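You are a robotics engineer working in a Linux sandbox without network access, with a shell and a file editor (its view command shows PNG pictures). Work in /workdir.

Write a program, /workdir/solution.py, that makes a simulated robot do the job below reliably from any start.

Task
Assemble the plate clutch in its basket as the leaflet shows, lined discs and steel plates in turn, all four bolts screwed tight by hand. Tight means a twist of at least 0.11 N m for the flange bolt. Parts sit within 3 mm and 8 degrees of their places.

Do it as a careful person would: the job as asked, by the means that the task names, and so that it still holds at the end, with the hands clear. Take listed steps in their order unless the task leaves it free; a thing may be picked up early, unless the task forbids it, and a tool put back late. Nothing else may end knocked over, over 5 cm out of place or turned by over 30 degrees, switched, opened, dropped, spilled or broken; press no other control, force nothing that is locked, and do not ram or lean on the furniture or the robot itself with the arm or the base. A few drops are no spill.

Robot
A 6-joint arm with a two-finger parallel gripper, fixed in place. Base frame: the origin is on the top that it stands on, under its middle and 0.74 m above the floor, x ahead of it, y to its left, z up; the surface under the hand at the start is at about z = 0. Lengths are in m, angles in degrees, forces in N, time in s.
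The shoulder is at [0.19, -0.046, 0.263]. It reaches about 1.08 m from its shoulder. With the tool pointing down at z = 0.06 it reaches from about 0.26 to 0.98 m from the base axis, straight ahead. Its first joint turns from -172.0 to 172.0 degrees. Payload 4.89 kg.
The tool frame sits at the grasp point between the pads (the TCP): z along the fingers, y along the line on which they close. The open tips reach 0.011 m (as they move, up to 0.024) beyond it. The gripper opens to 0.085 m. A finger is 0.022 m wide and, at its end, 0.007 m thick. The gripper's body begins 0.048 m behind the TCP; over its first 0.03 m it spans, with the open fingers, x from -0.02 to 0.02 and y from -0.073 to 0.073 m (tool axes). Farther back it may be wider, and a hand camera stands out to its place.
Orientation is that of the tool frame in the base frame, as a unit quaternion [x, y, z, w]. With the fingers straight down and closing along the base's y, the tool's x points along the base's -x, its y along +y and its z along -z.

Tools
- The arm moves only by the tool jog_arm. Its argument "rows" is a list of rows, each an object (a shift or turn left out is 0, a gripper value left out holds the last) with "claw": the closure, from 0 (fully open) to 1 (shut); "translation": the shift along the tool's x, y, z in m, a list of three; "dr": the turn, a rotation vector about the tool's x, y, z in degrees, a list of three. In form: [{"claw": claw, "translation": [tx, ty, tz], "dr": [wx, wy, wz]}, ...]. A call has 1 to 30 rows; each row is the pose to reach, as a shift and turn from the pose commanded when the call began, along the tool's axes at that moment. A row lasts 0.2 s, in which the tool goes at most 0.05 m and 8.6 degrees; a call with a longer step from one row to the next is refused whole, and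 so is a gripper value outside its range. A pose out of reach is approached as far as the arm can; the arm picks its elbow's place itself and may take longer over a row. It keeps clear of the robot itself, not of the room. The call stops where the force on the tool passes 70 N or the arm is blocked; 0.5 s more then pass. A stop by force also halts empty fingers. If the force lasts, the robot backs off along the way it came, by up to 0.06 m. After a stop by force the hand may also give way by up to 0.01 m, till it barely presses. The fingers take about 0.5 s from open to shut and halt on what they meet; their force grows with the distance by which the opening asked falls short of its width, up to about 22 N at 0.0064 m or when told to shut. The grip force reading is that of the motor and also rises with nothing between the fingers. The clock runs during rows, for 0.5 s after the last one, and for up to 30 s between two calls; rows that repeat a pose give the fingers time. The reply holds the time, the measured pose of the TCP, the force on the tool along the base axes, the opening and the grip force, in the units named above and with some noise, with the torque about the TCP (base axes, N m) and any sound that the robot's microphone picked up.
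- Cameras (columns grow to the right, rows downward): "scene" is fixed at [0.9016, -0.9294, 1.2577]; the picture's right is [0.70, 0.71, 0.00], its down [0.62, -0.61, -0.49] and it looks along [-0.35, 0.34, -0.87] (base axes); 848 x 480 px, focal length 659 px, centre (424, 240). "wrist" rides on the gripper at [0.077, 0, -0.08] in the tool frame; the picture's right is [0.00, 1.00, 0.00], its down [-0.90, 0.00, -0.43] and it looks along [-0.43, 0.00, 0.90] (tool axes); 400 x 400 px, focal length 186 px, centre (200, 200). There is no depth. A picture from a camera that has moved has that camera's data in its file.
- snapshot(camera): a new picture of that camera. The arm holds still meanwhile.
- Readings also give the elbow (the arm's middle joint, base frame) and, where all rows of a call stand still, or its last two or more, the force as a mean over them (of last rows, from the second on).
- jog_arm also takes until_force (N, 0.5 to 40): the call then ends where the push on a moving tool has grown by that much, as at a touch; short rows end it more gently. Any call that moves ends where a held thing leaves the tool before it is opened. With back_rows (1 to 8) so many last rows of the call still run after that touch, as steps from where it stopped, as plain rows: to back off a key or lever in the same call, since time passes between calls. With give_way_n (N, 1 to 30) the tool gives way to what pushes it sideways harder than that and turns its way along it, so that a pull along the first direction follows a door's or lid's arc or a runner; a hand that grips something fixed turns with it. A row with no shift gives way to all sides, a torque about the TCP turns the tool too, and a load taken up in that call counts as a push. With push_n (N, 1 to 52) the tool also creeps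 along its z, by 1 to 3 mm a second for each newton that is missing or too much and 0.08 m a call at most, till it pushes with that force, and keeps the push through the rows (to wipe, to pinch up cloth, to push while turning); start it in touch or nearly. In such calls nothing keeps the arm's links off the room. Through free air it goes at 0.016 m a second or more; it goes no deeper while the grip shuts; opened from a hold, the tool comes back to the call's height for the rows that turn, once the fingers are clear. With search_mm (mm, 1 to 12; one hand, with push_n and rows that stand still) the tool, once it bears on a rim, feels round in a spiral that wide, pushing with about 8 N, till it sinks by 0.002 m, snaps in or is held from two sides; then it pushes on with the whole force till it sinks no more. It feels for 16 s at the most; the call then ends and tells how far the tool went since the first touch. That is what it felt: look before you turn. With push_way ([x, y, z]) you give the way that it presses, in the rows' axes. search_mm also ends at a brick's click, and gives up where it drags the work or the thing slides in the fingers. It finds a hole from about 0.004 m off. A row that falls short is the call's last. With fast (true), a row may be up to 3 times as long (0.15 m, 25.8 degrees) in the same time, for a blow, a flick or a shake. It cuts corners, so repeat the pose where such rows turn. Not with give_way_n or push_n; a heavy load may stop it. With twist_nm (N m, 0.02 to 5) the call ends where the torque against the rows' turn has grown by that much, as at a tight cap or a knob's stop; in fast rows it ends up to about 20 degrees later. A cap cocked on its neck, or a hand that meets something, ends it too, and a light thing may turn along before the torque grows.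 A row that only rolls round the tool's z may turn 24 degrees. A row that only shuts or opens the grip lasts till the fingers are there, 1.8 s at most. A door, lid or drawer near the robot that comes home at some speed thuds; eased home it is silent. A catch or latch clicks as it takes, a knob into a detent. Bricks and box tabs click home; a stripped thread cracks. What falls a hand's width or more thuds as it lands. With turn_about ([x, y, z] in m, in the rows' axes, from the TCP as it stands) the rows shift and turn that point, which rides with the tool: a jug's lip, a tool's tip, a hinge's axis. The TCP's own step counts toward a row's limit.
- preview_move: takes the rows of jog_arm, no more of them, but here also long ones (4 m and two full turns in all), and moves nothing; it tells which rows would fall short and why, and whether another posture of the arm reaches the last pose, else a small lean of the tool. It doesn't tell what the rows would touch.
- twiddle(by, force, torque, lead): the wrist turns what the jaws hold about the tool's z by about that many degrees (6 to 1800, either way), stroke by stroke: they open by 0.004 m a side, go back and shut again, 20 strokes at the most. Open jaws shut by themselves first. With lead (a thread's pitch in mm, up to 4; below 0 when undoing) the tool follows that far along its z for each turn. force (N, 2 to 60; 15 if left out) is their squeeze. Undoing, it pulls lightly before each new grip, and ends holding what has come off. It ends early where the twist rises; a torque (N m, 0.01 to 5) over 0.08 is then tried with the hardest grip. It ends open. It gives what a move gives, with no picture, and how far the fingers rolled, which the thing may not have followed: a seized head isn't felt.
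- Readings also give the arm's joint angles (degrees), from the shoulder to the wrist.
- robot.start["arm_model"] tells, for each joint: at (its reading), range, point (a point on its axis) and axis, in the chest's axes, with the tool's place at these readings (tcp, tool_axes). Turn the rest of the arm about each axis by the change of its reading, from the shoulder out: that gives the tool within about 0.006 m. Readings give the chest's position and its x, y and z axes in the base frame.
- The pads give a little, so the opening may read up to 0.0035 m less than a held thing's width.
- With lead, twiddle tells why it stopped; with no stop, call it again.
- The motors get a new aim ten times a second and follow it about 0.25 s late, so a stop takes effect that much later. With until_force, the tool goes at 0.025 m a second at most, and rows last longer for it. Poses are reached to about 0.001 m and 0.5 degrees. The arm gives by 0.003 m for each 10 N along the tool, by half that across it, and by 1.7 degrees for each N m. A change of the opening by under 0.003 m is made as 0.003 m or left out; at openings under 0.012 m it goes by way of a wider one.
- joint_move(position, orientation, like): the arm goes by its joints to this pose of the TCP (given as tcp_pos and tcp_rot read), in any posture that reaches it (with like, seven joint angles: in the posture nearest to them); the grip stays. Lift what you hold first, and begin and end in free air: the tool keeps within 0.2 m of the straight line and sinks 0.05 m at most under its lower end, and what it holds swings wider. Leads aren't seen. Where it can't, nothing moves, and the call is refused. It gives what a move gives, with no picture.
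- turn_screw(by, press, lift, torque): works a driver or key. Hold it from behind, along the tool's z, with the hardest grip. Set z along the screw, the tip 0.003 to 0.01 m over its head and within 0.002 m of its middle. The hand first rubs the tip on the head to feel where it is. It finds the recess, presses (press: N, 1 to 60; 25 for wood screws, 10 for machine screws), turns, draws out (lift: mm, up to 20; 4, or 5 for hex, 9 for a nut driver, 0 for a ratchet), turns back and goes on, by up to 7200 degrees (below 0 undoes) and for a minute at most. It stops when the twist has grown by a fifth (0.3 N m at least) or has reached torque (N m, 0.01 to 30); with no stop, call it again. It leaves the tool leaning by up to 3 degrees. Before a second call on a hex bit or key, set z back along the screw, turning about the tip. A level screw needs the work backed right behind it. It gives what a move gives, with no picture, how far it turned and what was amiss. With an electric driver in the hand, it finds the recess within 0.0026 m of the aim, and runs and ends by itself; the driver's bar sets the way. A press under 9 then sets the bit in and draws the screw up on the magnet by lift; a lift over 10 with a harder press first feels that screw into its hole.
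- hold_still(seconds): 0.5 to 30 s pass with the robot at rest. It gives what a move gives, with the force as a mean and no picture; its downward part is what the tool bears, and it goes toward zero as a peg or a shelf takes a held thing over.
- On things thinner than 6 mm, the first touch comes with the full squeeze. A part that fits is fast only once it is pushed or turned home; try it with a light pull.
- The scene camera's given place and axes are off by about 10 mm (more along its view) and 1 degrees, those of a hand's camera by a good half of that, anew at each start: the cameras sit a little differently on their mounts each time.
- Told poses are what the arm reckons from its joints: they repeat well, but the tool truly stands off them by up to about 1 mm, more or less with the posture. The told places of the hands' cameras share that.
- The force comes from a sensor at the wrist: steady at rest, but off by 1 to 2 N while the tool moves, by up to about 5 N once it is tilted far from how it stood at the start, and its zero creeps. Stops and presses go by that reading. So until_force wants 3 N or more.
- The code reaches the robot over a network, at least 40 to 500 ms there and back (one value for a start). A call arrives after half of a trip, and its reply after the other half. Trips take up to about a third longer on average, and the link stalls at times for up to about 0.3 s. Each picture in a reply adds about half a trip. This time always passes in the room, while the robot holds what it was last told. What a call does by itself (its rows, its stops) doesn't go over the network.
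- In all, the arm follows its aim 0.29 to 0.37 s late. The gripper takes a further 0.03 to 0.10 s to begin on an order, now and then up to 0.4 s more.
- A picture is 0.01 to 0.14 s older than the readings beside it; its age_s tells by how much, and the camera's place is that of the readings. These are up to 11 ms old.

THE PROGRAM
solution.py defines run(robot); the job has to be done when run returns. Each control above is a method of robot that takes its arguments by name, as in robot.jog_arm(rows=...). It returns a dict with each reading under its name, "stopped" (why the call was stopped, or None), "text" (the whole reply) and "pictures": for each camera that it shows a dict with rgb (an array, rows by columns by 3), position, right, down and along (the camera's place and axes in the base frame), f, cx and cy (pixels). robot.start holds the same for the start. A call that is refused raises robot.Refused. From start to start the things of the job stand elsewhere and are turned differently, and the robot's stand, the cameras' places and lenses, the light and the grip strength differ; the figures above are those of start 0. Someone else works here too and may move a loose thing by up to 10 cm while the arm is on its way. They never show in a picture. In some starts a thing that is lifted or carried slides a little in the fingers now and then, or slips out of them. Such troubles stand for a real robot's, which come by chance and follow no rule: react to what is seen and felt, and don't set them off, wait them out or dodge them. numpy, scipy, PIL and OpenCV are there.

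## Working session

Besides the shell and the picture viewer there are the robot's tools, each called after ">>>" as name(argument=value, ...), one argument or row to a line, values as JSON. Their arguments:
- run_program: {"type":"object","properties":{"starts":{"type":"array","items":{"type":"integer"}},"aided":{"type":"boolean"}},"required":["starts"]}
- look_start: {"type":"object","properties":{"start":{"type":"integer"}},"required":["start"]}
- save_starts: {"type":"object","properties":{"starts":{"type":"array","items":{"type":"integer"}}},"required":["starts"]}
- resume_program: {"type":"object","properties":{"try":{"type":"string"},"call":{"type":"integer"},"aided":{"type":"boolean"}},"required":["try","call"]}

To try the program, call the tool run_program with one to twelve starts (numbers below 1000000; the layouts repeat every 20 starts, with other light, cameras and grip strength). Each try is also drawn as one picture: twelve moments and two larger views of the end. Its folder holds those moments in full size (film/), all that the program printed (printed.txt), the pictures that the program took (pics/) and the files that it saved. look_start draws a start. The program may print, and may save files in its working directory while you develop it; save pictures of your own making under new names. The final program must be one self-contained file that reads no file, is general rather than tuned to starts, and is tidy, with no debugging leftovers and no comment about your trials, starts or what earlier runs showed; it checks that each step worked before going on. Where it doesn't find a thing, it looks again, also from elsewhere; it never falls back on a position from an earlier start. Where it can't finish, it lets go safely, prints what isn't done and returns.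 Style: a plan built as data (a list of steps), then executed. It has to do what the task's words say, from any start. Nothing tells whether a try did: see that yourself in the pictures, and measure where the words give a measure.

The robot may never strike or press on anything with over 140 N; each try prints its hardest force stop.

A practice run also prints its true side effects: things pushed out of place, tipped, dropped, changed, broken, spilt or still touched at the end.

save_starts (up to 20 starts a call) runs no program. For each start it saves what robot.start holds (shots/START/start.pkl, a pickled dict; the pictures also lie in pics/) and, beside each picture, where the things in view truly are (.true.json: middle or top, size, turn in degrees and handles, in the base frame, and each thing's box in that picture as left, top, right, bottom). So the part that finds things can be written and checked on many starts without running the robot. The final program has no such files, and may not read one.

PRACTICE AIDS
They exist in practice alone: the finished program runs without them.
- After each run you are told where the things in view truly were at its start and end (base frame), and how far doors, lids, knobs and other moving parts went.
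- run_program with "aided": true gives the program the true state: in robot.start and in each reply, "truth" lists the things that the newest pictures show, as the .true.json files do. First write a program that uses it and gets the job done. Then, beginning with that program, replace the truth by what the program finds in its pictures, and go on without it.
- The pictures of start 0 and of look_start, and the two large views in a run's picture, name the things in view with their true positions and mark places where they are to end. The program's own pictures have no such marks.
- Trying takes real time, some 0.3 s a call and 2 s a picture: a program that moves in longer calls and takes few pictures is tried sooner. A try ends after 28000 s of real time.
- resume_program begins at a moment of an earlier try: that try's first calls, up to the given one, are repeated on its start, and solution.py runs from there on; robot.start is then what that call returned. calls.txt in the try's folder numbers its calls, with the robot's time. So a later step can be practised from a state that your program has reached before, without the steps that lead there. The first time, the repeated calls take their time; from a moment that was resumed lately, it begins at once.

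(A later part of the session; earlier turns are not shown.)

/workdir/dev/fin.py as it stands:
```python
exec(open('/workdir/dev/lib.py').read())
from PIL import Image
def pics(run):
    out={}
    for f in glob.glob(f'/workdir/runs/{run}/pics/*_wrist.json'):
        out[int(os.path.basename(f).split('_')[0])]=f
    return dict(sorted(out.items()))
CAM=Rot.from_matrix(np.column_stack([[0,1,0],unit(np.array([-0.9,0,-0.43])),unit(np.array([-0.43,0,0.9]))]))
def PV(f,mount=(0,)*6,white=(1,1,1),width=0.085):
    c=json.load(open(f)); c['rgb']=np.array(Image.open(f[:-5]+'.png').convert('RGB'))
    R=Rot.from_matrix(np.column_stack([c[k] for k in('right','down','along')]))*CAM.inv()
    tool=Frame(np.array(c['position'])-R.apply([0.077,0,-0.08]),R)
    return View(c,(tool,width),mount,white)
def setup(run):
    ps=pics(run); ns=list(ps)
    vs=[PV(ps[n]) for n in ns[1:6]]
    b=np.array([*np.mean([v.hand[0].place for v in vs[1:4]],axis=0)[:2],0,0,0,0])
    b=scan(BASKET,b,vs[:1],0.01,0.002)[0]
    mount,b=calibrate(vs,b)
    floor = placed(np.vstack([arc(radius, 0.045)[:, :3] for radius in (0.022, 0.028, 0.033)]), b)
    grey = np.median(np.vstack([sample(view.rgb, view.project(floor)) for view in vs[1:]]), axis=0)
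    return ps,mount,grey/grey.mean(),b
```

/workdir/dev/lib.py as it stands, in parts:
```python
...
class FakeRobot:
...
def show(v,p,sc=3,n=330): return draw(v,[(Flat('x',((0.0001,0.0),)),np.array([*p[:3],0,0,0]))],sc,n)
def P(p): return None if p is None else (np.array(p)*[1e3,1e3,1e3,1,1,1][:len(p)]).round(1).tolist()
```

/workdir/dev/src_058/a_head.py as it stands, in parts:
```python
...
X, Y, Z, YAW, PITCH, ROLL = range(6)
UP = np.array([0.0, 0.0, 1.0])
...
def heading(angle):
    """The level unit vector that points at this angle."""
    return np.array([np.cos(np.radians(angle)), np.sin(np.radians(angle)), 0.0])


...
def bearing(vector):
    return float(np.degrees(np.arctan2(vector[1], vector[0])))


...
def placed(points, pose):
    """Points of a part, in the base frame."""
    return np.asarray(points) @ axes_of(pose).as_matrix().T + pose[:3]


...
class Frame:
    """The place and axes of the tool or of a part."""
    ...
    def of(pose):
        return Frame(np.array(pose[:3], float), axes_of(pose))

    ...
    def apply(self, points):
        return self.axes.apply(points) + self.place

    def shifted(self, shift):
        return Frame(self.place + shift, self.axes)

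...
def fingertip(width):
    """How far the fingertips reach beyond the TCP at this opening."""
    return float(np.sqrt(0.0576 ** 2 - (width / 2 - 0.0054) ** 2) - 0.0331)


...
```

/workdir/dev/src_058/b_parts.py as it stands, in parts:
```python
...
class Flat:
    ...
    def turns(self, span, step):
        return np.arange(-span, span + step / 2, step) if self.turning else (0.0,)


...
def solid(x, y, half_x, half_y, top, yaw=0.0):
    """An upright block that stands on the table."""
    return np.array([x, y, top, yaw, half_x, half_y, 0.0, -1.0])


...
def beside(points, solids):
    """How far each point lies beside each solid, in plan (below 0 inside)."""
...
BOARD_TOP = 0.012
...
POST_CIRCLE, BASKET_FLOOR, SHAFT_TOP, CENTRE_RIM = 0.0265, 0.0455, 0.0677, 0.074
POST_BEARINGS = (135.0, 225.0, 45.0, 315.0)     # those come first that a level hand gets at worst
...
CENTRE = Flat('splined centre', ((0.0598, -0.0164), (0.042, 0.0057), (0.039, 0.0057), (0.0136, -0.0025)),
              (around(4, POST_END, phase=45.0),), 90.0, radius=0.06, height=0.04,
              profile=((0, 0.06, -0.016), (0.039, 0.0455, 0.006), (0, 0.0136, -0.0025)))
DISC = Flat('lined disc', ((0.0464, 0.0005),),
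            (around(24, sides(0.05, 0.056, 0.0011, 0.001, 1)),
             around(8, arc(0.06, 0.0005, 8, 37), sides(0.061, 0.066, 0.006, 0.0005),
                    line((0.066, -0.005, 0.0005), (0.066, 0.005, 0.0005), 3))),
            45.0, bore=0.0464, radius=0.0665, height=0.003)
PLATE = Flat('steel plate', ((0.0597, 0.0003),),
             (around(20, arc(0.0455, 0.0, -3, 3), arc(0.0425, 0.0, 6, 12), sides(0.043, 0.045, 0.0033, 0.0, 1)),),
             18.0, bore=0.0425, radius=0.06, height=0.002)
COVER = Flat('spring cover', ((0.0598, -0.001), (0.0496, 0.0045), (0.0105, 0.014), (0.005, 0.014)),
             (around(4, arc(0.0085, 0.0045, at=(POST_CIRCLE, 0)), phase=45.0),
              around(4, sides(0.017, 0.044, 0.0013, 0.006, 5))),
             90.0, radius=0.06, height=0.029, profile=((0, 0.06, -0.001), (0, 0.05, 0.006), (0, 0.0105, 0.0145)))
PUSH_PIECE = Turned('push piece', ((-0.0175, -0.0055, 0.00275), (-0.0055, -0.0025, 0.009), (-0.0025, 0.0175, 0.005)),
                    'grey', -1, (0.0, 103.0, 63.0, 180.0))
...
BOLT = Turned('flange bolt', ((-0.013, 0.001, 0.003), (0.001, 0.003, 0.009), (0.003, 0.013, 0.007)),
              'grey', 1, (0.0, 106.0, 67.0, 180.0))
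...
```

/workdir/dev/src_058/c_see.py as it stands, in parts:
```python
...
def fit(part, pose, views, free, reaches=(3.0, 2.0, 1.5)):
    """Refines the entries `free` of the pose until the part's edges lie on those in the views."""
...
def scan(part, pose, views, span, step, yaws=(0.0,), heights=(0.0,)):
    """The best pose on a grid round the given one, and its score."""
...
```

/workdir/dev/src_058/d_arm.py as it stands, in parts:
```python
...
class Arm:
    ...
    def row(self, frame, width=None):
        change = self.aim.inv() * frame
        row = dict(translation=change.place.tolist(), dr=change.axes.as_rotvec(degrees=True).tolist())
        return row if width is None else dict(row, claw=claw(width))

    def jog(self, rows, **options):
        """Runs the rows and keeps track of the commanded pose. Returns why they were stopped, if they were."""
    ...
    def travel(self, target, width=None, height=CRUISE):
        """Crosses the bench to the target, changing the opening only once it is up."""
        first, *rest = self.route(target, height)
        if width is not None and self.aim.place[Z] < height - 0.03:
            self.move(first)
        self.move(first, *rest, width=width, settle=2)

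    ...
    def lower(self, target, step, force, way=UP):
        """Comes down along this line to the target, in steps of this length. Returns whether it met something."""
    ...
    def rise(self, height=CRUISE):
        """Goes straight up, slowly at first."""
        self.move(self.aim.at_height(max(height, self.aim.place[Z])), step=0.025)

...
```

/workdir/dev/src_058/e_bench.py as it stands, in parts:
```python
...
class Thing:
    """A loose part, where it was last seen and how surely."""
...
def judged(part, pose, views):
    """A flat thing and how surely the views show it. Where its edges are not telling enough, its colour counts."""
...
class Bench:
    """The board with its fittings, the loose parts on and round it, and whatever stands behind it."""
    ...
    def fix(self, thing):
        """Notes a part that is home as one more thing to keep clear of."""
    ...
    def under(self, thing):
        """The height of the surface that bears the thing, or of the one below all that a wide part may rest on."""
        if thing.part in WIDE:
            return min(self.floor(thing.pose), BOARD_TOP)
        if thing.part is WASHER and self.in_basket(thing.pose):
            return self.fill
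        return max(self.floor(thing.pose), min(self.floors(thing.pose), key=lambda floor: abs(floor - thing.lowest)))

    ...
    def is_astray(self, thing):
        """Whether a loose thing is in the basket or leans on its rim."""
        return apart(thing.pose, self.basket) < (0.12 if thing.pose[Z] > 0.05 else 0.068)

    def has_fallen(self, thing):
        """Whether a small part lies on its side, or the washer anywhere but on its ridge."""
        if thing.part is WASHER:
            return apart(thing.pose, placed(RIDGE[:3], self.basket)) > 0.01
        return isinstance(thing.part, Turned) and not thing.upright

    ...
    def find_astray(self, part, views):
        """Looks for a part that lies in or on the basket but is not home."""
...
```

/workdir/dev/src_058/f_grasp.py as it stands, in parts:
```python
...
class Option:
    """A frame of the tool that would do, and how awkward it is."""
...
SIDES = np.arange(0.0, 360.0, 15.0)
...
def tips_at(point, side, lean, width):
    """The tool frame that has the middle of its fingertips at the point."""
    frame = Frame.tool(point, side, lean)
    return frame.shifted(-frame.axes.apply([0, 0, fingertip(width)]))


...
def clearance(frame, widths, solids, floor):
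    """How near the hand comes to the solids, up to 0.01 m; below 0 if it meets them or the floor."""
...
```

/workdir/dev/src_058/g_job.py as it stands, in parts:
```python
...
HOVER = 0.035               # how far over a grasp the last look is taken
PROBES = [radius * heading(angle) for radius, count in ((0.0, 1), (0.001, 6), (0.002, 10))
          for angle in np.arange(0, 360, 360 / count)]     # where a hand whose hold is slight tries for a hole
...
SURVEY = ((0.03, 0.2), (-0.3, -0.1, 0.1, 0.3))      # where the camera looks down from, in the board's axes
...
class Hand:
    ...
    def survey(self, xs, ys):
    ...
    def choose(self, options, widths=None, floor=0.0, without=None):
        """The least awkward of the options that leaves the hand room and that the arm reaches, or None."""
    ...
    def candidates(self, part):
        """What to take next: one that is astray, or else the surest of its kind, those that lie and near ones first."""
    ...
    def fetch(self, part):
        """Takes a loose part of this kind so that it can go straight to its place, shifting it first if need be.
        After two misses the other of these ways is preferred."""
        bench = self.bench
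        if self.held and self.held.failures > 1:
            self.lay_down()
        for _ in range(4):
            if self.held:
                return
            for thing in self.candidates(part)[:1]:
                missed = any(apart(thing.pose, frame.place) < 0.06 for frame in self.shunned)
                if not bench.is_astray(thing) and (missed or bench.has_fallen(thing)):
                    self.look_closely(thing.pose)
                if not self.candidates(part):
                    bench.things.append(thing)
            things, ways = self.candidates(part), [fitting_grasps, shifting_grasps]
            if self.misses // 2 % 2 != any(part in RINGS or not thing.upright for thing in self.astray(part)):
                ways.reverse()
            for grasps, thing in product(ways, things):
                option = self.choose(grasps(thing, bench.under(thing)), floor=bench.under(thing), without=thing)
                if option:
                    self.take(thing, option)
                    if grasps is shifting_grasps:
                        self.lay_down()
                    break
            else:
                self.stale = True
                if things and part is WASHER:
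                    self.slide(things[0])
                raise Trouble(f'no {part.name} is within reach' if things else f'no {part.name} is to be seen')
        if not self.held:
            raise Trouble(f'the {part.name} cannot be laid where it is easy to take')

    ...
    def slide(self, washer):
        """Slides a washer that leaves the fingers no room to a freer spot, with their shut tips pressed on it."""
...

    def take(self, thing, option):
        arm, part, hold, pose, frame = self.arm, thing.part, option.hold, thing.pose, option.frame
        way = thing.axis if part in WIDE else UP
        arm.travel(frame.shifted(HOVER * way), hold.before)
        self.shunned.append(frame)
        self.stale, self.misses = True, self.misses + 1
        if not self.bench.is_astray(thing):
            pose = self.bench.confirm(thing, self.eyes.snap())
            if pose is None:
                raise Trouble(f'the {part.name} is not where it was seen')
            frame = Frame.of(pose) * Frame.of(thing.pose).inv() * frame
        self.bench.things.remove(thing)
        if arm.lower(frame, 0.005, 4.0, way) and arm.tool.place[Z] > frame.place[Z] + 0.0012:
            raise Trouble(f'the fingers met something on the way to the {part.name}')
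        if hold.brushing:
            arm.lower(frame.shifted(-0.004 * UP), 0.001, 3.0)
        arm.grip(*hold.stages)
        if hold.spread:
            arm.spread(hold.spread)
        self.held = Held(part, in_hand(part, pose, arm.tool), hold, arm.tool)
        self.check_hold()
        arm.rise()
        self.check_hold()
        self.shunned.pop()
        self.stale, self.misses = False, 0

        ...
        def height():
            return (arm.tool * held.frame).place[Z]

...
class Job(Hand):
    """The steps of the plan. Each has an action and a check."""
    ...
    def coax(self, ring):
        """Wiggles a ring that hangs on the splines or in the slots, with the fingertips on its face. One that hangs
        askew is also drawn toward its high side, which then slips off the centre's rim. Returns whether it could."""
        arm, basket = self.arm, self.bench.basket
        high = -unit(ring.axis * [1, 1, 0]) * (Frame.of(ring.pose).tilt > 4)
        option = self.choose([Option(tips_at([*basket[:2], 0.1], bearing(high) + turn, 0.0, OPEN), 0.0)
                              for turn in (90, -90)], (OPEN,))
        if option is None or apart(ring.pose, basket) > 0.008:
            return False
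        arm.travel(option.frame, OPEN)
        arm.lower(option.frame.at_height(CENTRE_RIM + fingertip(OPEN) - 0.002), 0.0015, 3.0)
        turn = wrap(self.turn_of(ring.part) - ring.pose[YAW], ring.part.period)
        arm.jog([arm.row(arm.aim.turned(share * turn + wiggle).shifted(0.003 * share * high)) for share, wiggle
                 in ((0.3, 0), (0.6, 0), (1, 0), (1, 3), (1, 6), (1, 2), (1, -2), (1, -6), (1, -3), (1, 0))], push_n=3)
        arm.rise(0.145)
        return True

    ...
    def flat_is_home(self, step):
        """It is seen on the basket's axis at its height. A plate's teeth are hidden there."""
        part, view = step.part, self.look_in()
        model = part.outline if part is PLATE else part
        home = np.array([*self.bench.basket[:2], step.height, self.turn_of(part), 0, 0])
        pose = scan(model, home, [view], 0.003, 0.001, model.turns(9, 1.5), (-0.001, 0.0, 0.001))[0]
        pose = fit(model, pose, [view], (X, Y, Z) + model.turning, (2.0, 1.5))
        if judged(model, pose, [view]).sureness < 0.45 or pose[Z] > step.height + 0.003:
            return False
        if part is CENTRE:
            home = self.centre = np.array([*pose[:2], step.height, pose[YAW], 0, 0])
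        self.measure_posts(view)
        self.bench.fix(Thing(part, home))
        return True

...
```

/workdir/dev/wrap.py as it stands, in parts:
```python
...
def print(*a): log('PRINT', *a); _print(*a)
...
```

```bash
cd /workdir && python - <<'E'
p='src/g_job.py'; s=open(p).read()
def sub(a,b):
    global s
    assert s.count(a)==1,a
    s=s.replace(a,b)
sub('''        After two misses the other of these ways is preferred."""''','''        After two misses the other of these ways is preferred, and a part that is hemmed in is pushed free."""''')
sub('''            things, ways = self.candidates(part), [fitting_grasps, shifting_grasps]
''','''            things, ways = self.candidates(part), [fitting_grasps, shifting_grasps]
            if things and self.misses > 0 and self.misses % 2 == 0 and self.sweep(things[0]):
                continue
''')
sub('''                    self.slide(things[0])
''','''                    self.slide(things[0])
                elif things:
                    self.sweep(things[0])
''')
sub('''    def take(self, thing, option):
''','''    def sweeps(self, thing):
        """The frames from which the shut fingers can push a small part straight across the board to a free spot."""
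        solids, place = self.bench.solids(BOARD_TOP, thing), thing.pose[:3]
        rims = placed(thing.part.rims, thing.pose) - place
        levels = np.arange(BOARD_TOP + 0.002, place[Z] + rims[..., Z].max() - 0.006, 0.003)
        for way in SIDES:
            ahead = heading(way)
            path = place + np.outer(np.arange(0.0, 0.081, 0.01), ahead)
            rooms = beside(path, solids).min(axis=1)
            end = int(np.argmax(rooms > FREE + 0.005))
            if (end == 0 or rooms[:end].min() < min(rooms[0], 0.012) - 0.002
                    or beside(path[end], self.bench.ledges[:1]).min() > -0.04):
                continue
            for turn, gap, shift, level in product(SIDES[::6], (0.004, 0.009), (0, 0.004, -0.004), levels):
                lead = gap - (rims @ ahead).min() + (0.007 if turn % 180 else 0.011)
                frame = tips_at([*(place - lead * ahead + shift * heading(way + 90.0))[:2], level], way + turn, 0.0, 0.0)
                stroke = path[end] - place + gap * ahead
                if all(clearance(frame.shifted(share * stroke), (0.0,), solids, BOARD_TOP) > 0.001
                       for share in (0.0, 0.25, 0.5, 1.0)):
                    yield Option(frame, end / 4 + abs(shift) / 0.004 + (level - levels[0]) / 0.004,
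                                 pose=frame.shifted(stroke).pose)

    def sweep(self, thing):
        """Pushes a small part that lies hemmed in on the board into the open. Returns whether it tried to."""
        arm, bench = self.arm, self.bench
        on_board = bench.has_fallen(thing) and not bench.is_astray(thing) and bench.under(thing) == BOARD_TOP
        option = on_board and isinstance(thing.part, Turned) and self.choose(self.sweeps(thing), (0.0,), BOARD_TOP)
        if not option:
            return False
        self.shunned.append(option.frame)
        self.stale, self.misses = True, self.misses + 1
        arm.travel(option.frame.shifted(HOVER * UP), 0.0)
        if not arm.lower(option.frame, 0.005, 3.0):
            stroke = option.pose[:3] - option.frame.place
            arm.jog([arm.row(arm.aim.shifted(share * stroke)) for share in np.linspace(0, 1, 16)[1:]], until_force=6)
        arm.rise()
        self.survey(*SURVEY)
        return True

    def take(self, thing, option):
''')
sub('''            if (end == 0 or rooms[:end].min() < min(rooms[0], 0.012) - 0.002
''','''            if (rooms[0] > HEMMED_IN or end == 0 or rooms[:end].min() < min(rooms[0], 0.012) - 0.002
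''')
sub("rooms > FREE + 0.005","rooms > HEMMED_IN + 0.007")
sub('''                frame = tips_at([*(place - lead * ahead + shift * heading(way + 90.0))[:2], level], way + turn, 0.0, 0.0)
''','''                tips = place - lead * ahead + shift * heading(way + 90.0)
                frame = tips_at([*tips[:2], level], way + turn, 0.0, 0.0)
''')
sub('''PROBES = [''','''HEMMED_IN = 0.025           # a small part whose middle is this near to something leaves the fingers little room
PROBES = [''')
sub('''        """It is seen on the basket's axis at its height. A plate's teeth are hidden there."""''',
'''        """It is seen on the basket's axis at its height, and a plate, whose teeth are hidden there, not higher up."""''')
sub('''        pose = scan(model, home, [view], 0.003, 0.001, model.turns(9, 1.5), (-0.001, 0.0, 0.001))[0]
''','''        heights = 0.001 * np.arange(-1, 8 if part is PLATE else 2)
        pose = scan(model, home, [view], 0.003, 0.001, model.turns(9, 1.5), heights)[0]
''')
open(p,'w').write(s)
E
cat > dev/t244.py <<'E'
exec(open('/workdir/dev/fin.py').read())
T={'058_start250':(122,163,217),'058_start253':(120,163,221),'058_start243':(119,159,214),'058_start254':(120,179,237),'058_start251':(140,179,236),'058_start240':(122,167,226),'058_start245':(121,161,200),'058_start242':(122,162,219),'059_start248':(119,162,202),'059_start244':(124,165,223),'059_start247':(125,165,205),'059_start241':(122,162,219),'059_start246':(137,176,234),'058_start256':(124,165,220),'058_start258':(119,196,288),'059_start249':(120,162,218),'059_start259':(122,182,238),'059_start257':(118,177,233),'059_start255':(134,175,233),'059_start252':(130,171,241)}
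for run,ns in T.items():
    ps,mount,white,b=setup(run); out=[]
    for n,h in zip(ns,(0.0558,0.0604,0.065)):
        v=PV(ps[n],mount,white,0.05); model=PLATE.outline
        home=np.array([*b[:2],h,0,0,0])
        p0,s=scan(model,home,[v],0.003,0.001,model.turns(9,1.5),0.001*np.arange(-1,8))
        pose=fit(model,p0,[v],(X,Y,Z)+model.turning,(2.0,1.5))
        out.append(f'{(p0[2]-h)*1e3:+.0f} {s:.2f} {(pose[2]-h)*1e3:+.1f} {judged(model,pose,[v]).sureness:.2f}')
    print(run,' | '.join(out))
E
cat > dev/t255.py <<'E'
exec(open('/workdir/dev/fin.py').read())
import time
ps,mount,white,b=setup('059_start255')
j=Job(FakeRobot(b)); B=j.bench=Bench(b)
B.walls=np.array([solid(0.0,-0.45,0.05,0.2,0.25)])
for part,z in((CENTRE,0.068),(DISC,0.067),(COVER,0.073),(PUSH_PIECE,0.073)): B.fix(Thing(part,b+[0,0,z,0,0,0]))
for a in POST_BEARINGS[:3]: B.fix(Thing(BOLT,np.array([*(b[:3]+POST_CIRCLE*heading(a))[:2],0.088,0,0,0])))
for pose in ([0.442,-0.284,0.0205,-131,106,0],[0.437,-0.284,0.0205,-115,106,0],[0.437,-0.281,0.0205,-93,106,0],[0.40,-0.279,0.0205,0,106,0],[0.447,-0.284,0.0205,-141,106,0],[0.49,-0.33,0.0205,-141,106,0]):
    th=Thing(BOLT,np.array(pose,float)); B.things=[th]; t=time.time()
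    os_=list(j.sweeps(th)); o=j.choose(os_,(0.0,),BOARD_TOP)
    print(P(th.pose),B.under(th)==BOARD_TOP,B.has_fallen(th),B.is_astray(th),len(os_),o and (P(o.frame.apply([0,0,fingertip(0)])),round(o.frame.side),P(o.pose[:3]-o.frame.place),round(o.awkward,1),round(1e3*clearance(o.frame,(0.0,),B.solids(BOARD_TOP),BOARD_TOP),1)),round(time.time()-t,1),'s')
E
export OMP_NUM_THREADS=1; timeout 60 python dev/t244.py > dev/o244.txt 2>&1 & timeout 60 python dev/t255.py; wait; cat dev/o244.txt; awk 'length>120' src/*.py
```

```text
[442.0, -284.0, 20.5, -131.0, 106.0, 0.0] True True False 10 ([413.4, -280.0, 20.0], 0, [64.0, 0.0, 0.0], np.float64(4.0), 2.5) 0.4 s
[437.0, -284.0, 20.5, -115.0, 106.0, 0.0] True True False 4 ([410.4, -280.0, 20.0], 0, [64.0, 0.0, 0.0], np.float64(4.0), 2.5) 0.3 s
[437.0, -281.0, 20.5, -93.0, 106.0, 0.0] True True False 8 ([412.9, -281.0, 20.0], 0, [64.0, 0.0, 0.0], np.float64(3.0), 1.7) 0.3 s
[400.0, -279.0, 20.5, 0.0, 106.0, 0.0] True True False 0 None 0.0 s
[447.0, -284.0, 20.5, -141.0, 106.0, 0.0] True True False 10 ([412.6, -280.0, 20.0], 0, [59.0, 0.0, 0.0], np.float64(3.8), 2.5) 0.3 s
[490.0, -330.0, 20.5, -141.0, 106.0, 0.0] True True False 0 None 0.0 s
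058_start250 +0 0.84 +0.6 0.84 | +1 0.83 +0.8 0.85 | +0 0.90 +0.5 0.89
058_start253 +0 0.88 +0.4 0.88 | +0 0.86 +0.3 0.90 | +0 0.89 +0.3 0.92
058_start243 +0 0.76 +0.4 0.77 | +0 0.85 +0.4 0.87 | +0 0.89 +0.4 0.90
058_start254 +0 0.85 +0.5 0.85 | +0 0.87 +0.6 0.88 | +0 0.92 +0.6 0.92
058_start251 +0 0.84 +0.7 0.85 | +0 0.80 +0.6 0.90 | +6 0.94 +6.2 0.94
058_start240 +0 0.81 +0.3 0.81 | +0 0.82 +0.7 0.84 | +0 0.87 +0.5 0.90
058_start245 +0 0.77 +0.9 0.80 | +0 0.86 +0.5 0.85 | +1 0.89 +0.8 0.90
058_start242 +1 0.76 +0.9 0.78 | +1 0.80 +1.2 0.84 | +0 0.86 +0.9 0.86
059_start248 +0 0.79 +0.4 0.85 | +0 0.87 +0.3 0.88 | +0 0.88 +0.5 0.91
059_start244 +0 0.83 +0.1 0.85 | +0 0.83 -0.1 0.88 | +6 0.90 +6.5 0.93
059_start247 +1 0.77 +0.7 0.84 | +0 0.86 +0.7 0.90 | +0 0.89 +0.6 0.91
059_start241 +0 0.84 +0.5 0.85 | +0 0.83 +0.6 0.89 | +0 0.88 +0.6 0.91
059_start246 +0 0.82 +0.8 0.83 | +0 0.81 +0.6 0.87 | +0 0.87 +0.7 0.89
058_start256 +0 0.83 +0.6 0.84 | +1 0.78 +0.9 0.90 | +0 0.88 +0.7 0.89
058_start258 +0 0.78 +0.5 0.85 | +0 0.89 +0.6 0.89 | +0 0.92 +0.5 0.93
059_start249 +0 0.75 +0.6 0.77 | +0 0.81 +0.5 0.81 | +0 0.84 +0.4 0.86
059_start259 +0 0.77 +0.6 0.78 | +0 0.84 +0.7 0.86 | +0 0.88 +0.7 0.90
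059_start257 +0 0.79 +1.1 0.83 | +0 0.86 +0.9 0.86 | +0 0.91 +1.1 0.91
059_start255 +0 0.84 +0.5 0.84 | +0 0.85 +0.4 0.88 | +0 0.88 +0.4 0.93
059_start252 +0 0.75 +0.2 0.80 | +0 0.80 +0.3 0.81 | +0 0.90 +0.1 0.90
```

```bash
cd /workdir && cat > dev/t2.py <<'E'
exec(open('/workdir/dev/fin.py').read())
ims=[]
for run,ns in (('059_start244',(165,223,242,470)),('058_start251',(123,236)),('059_start246',(121,)),('059_start255',(117,))):
    ps,mount,white,b=setup(run)
    for n in ns:
        v=PV(ps[n],mount,white,0.05)
        ims.append(cv2.resize(show(v,[*b[:2],0.07],4,760),(400,400),interpolation=cv2.INTER_AREA))
        if n in (223,236,123,121,117,242):
            p=scan(PLATE,np.array([*b[:2],0.069,0,0,0]),[v],0.002,0.001,np.arange(-9,9,1.5),0.001*np.arange(-3,4))[0]
            p=fit(PLATE,p,[v],(X,Y,Z,YAW,PITCH,ROLL),(2.0,1.5)); print(run,n,P(p-b),judged(PLATE,p,[v]).sureness)
cv2.imwrite('dev/h.png',np.vstack([np.hstack(ims[:4]),np.hstack(ims[4:])]))
E
OMP_NUM_THREADS=1 python dev/t2.py; grep -n "^CENTRE" -A8 src/b_parts.py
```

```text
059_start244 223 [-0.3, -0.4, 72.9, -3.3, 0.4, 1.8] 0.5337282832066699
059_start244 242 [-0.2, -0.3, 72.6, 3.4, -0.7, 1.5] 0.5503984255887348
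058_start251 123 [-1.0, 1.6, 69.7, 2.1, 2.6, 2.1] 0.4408357663358121
058_start251 236 [-0.4, -0.1, 72.9, 2.0, -1.4, 0.4] 0.5041501765258837
059_start246 121 [-0.2, -0.3, 73.2, -5.3, 0.2, 0.1] 0.540315294479788
059_start255 117 [-0.2, -0.3, 72.2, -3.5, -1.6, 1.9] 0.5244484502542308
137:CENTRE = Flat('splined centre', ((0.0598, -0.0164), (0.042, 0.0057), (0.039, 0.0057), (0.0136, -0.0025)),
138-              (around(4, POST_END, phase=45.0),), 90.0, radius=0.06, height=0.04,
139-              profile=((0, 0.06, -0.016), (0.039, 0.0455, 0.006), (0, 0.0136, -0.0025)))
140-DISC = Flat('lined disc', ((0.0464, 0.0005),),
141-            (around(24, sides(0.05, 0.056, 0.0011, 0.001, 1)),
142-             around(8, arc(0.06, 0.0005, 8, 37), sides(0.061, 0.066, 0.006, 0.0005),
143-                    line((0.066, -0.005, 0.0005), (0.066, 0.005, 0.0005), 3))),
144-            45.0, bore=0.0464, radius=0.0665, height=0.003)
145-PLATE = Flat('steel plate', ((0.0597, 0.0003),),
```

View /workdir/dev/h.png

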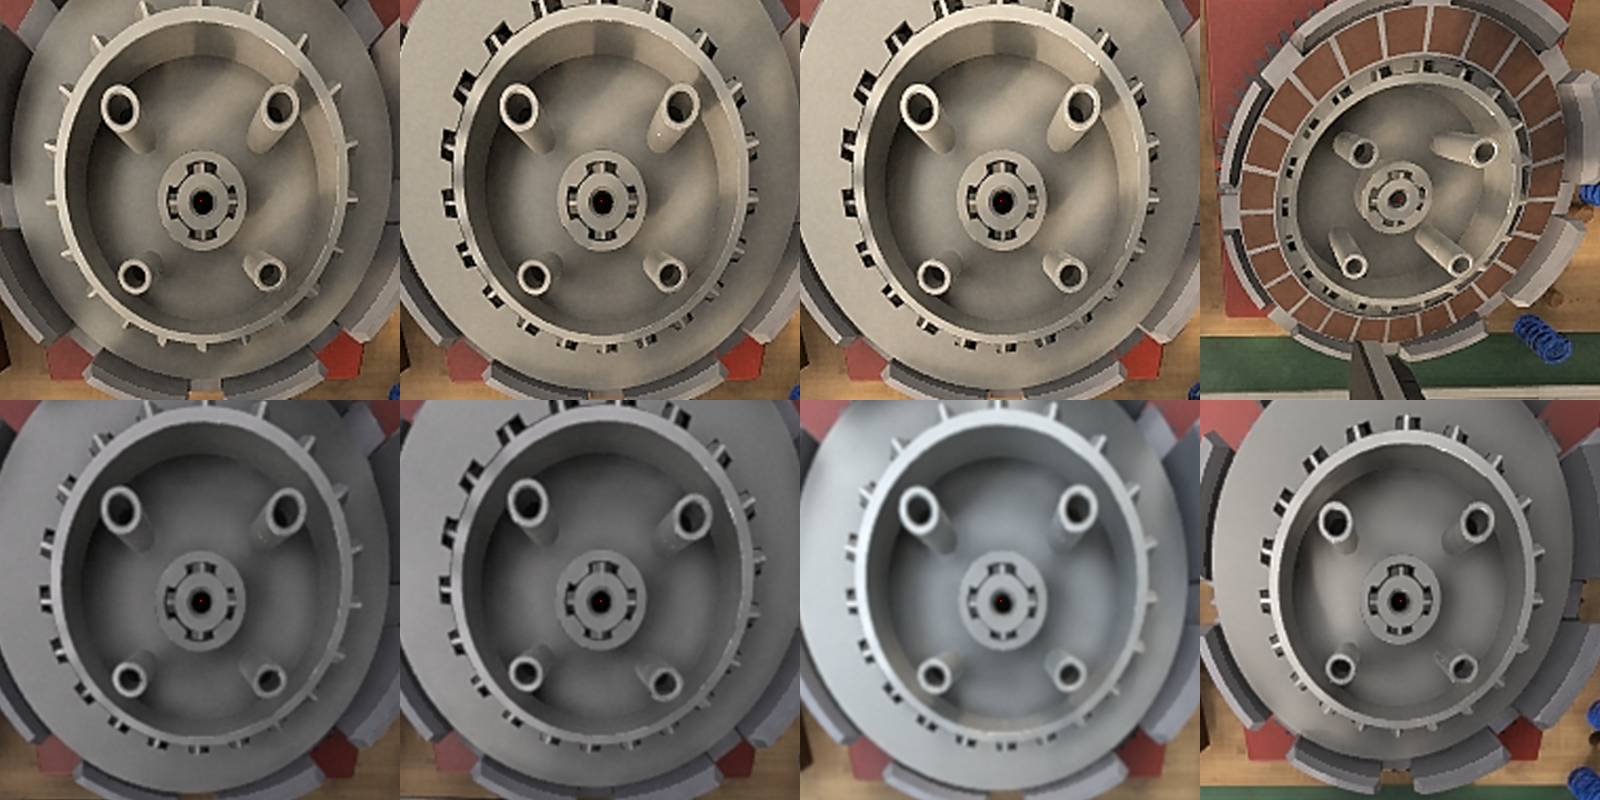

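```bash
cd /workdir && cat > dev/t3.py <<'E'
exec(open('/workdir/dev/fin.py').read())
for run,ns in (('059_start244',(242,247,249)),('059_start244',(223,)),('058_start251',(236,))):
    ps,mount,white,b=setup(run)
    B=Bench(b); B.walls=np.array([solid(0.0,-0.45,0.05,0.2,0.25)])
    B.fix(Thing(CENTRE,b+[0,0,0.068,0,0,0]))
    for k,part in enumerate([DISC,PLATE]*2+[DISC]): B.fix(Thing(part,b+[0,0,0.0535+0.0023*k,0,0,0]))
    B.perches=lambda: [b+[0.03,0,0.08,0,0,0]]
    vs=[PV(ps[n],mount,white,0.05 if i==0 else 0.085) for i,n in enumerate(ns)]
    B.find_astray(PLATE,vs)
    for t in B.things: print(run,ns,P(t.pose-b),round(t.sureness,2),'tilt',round(Frame.of(t.pose).tilt,1),'high',round(bearing(-t.axis)),B.is_astray(t))
E
OMP_NUM_THREADS=1 timeout 70 python dev/t3.py; grep -n "def missing" -A8 src/e_bench.py; grep -n "def tilt" -A4 src/a_head.py
```

```text
059_start244 (242, 247, 249) [-0.2, -0.5, 71.6, 0.5, -1.5, 5.6] 0.55 tilt 5.8 high 75 True
059_start244 (223,) [-0.5, -0.9, 71.7, 8.9, -2.1, 5.4] 0.55 tilt 5.8 high 78 True
058_start251 (236,) [-1.1, -0.6, 71.6, -7.9, -3.5, 5.7] 0.51 tilt 6.6 high 51 True
203:    def missing(self, part):
204-        return self.lacks(part, PLAIN_TO_SEE)
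205-
206-    def find_flat(self, views, within):
207-        """Tries the missing parts where there is a sign of them: level ones by their edges, leaning ones by colour."""
208-        grid = placed(box(MAP, MAP, (0.0,)), self.basket)
209-        grid = grid[within(grid)]
210-        for fitter, (pattern, parts), z in (*product([self.fit_level], PATTERNS, (0.0235, 0.015)),
211-                                            *product([self.fit_leaning], FACES, (0.015, 0.035))):
80:    def tilt(self):
81-        """How far its z axis is off the vertical."""
82-        return float(np.degrees(np.arccos(min(1.0, abs(self.axes.apply(UP)[Z])))))
83-
84-    def __mul__(self, other):
```

```bash
cd /workdir && sed -i 's/(Frame.of(ring.pose).tilt > 4)/(Frame.of(ring.pose).tilt > 3)/' src/g_job.py && dev/build.sh final && diff <(cat dev/src_058/*.py) solution.py | grep -c '^[<>]'; awk 'length>120' solution.py | wc -l; python -c "
import importlib.util as u;s=u.spec_from_file_location('s','solution.py');m=u.module_from_spec(s);s.loader.exec_module(m);print(len(m.PLAN))"; rm -rf __pycache__
```

```text
2092 solution.py
54
0
20
```

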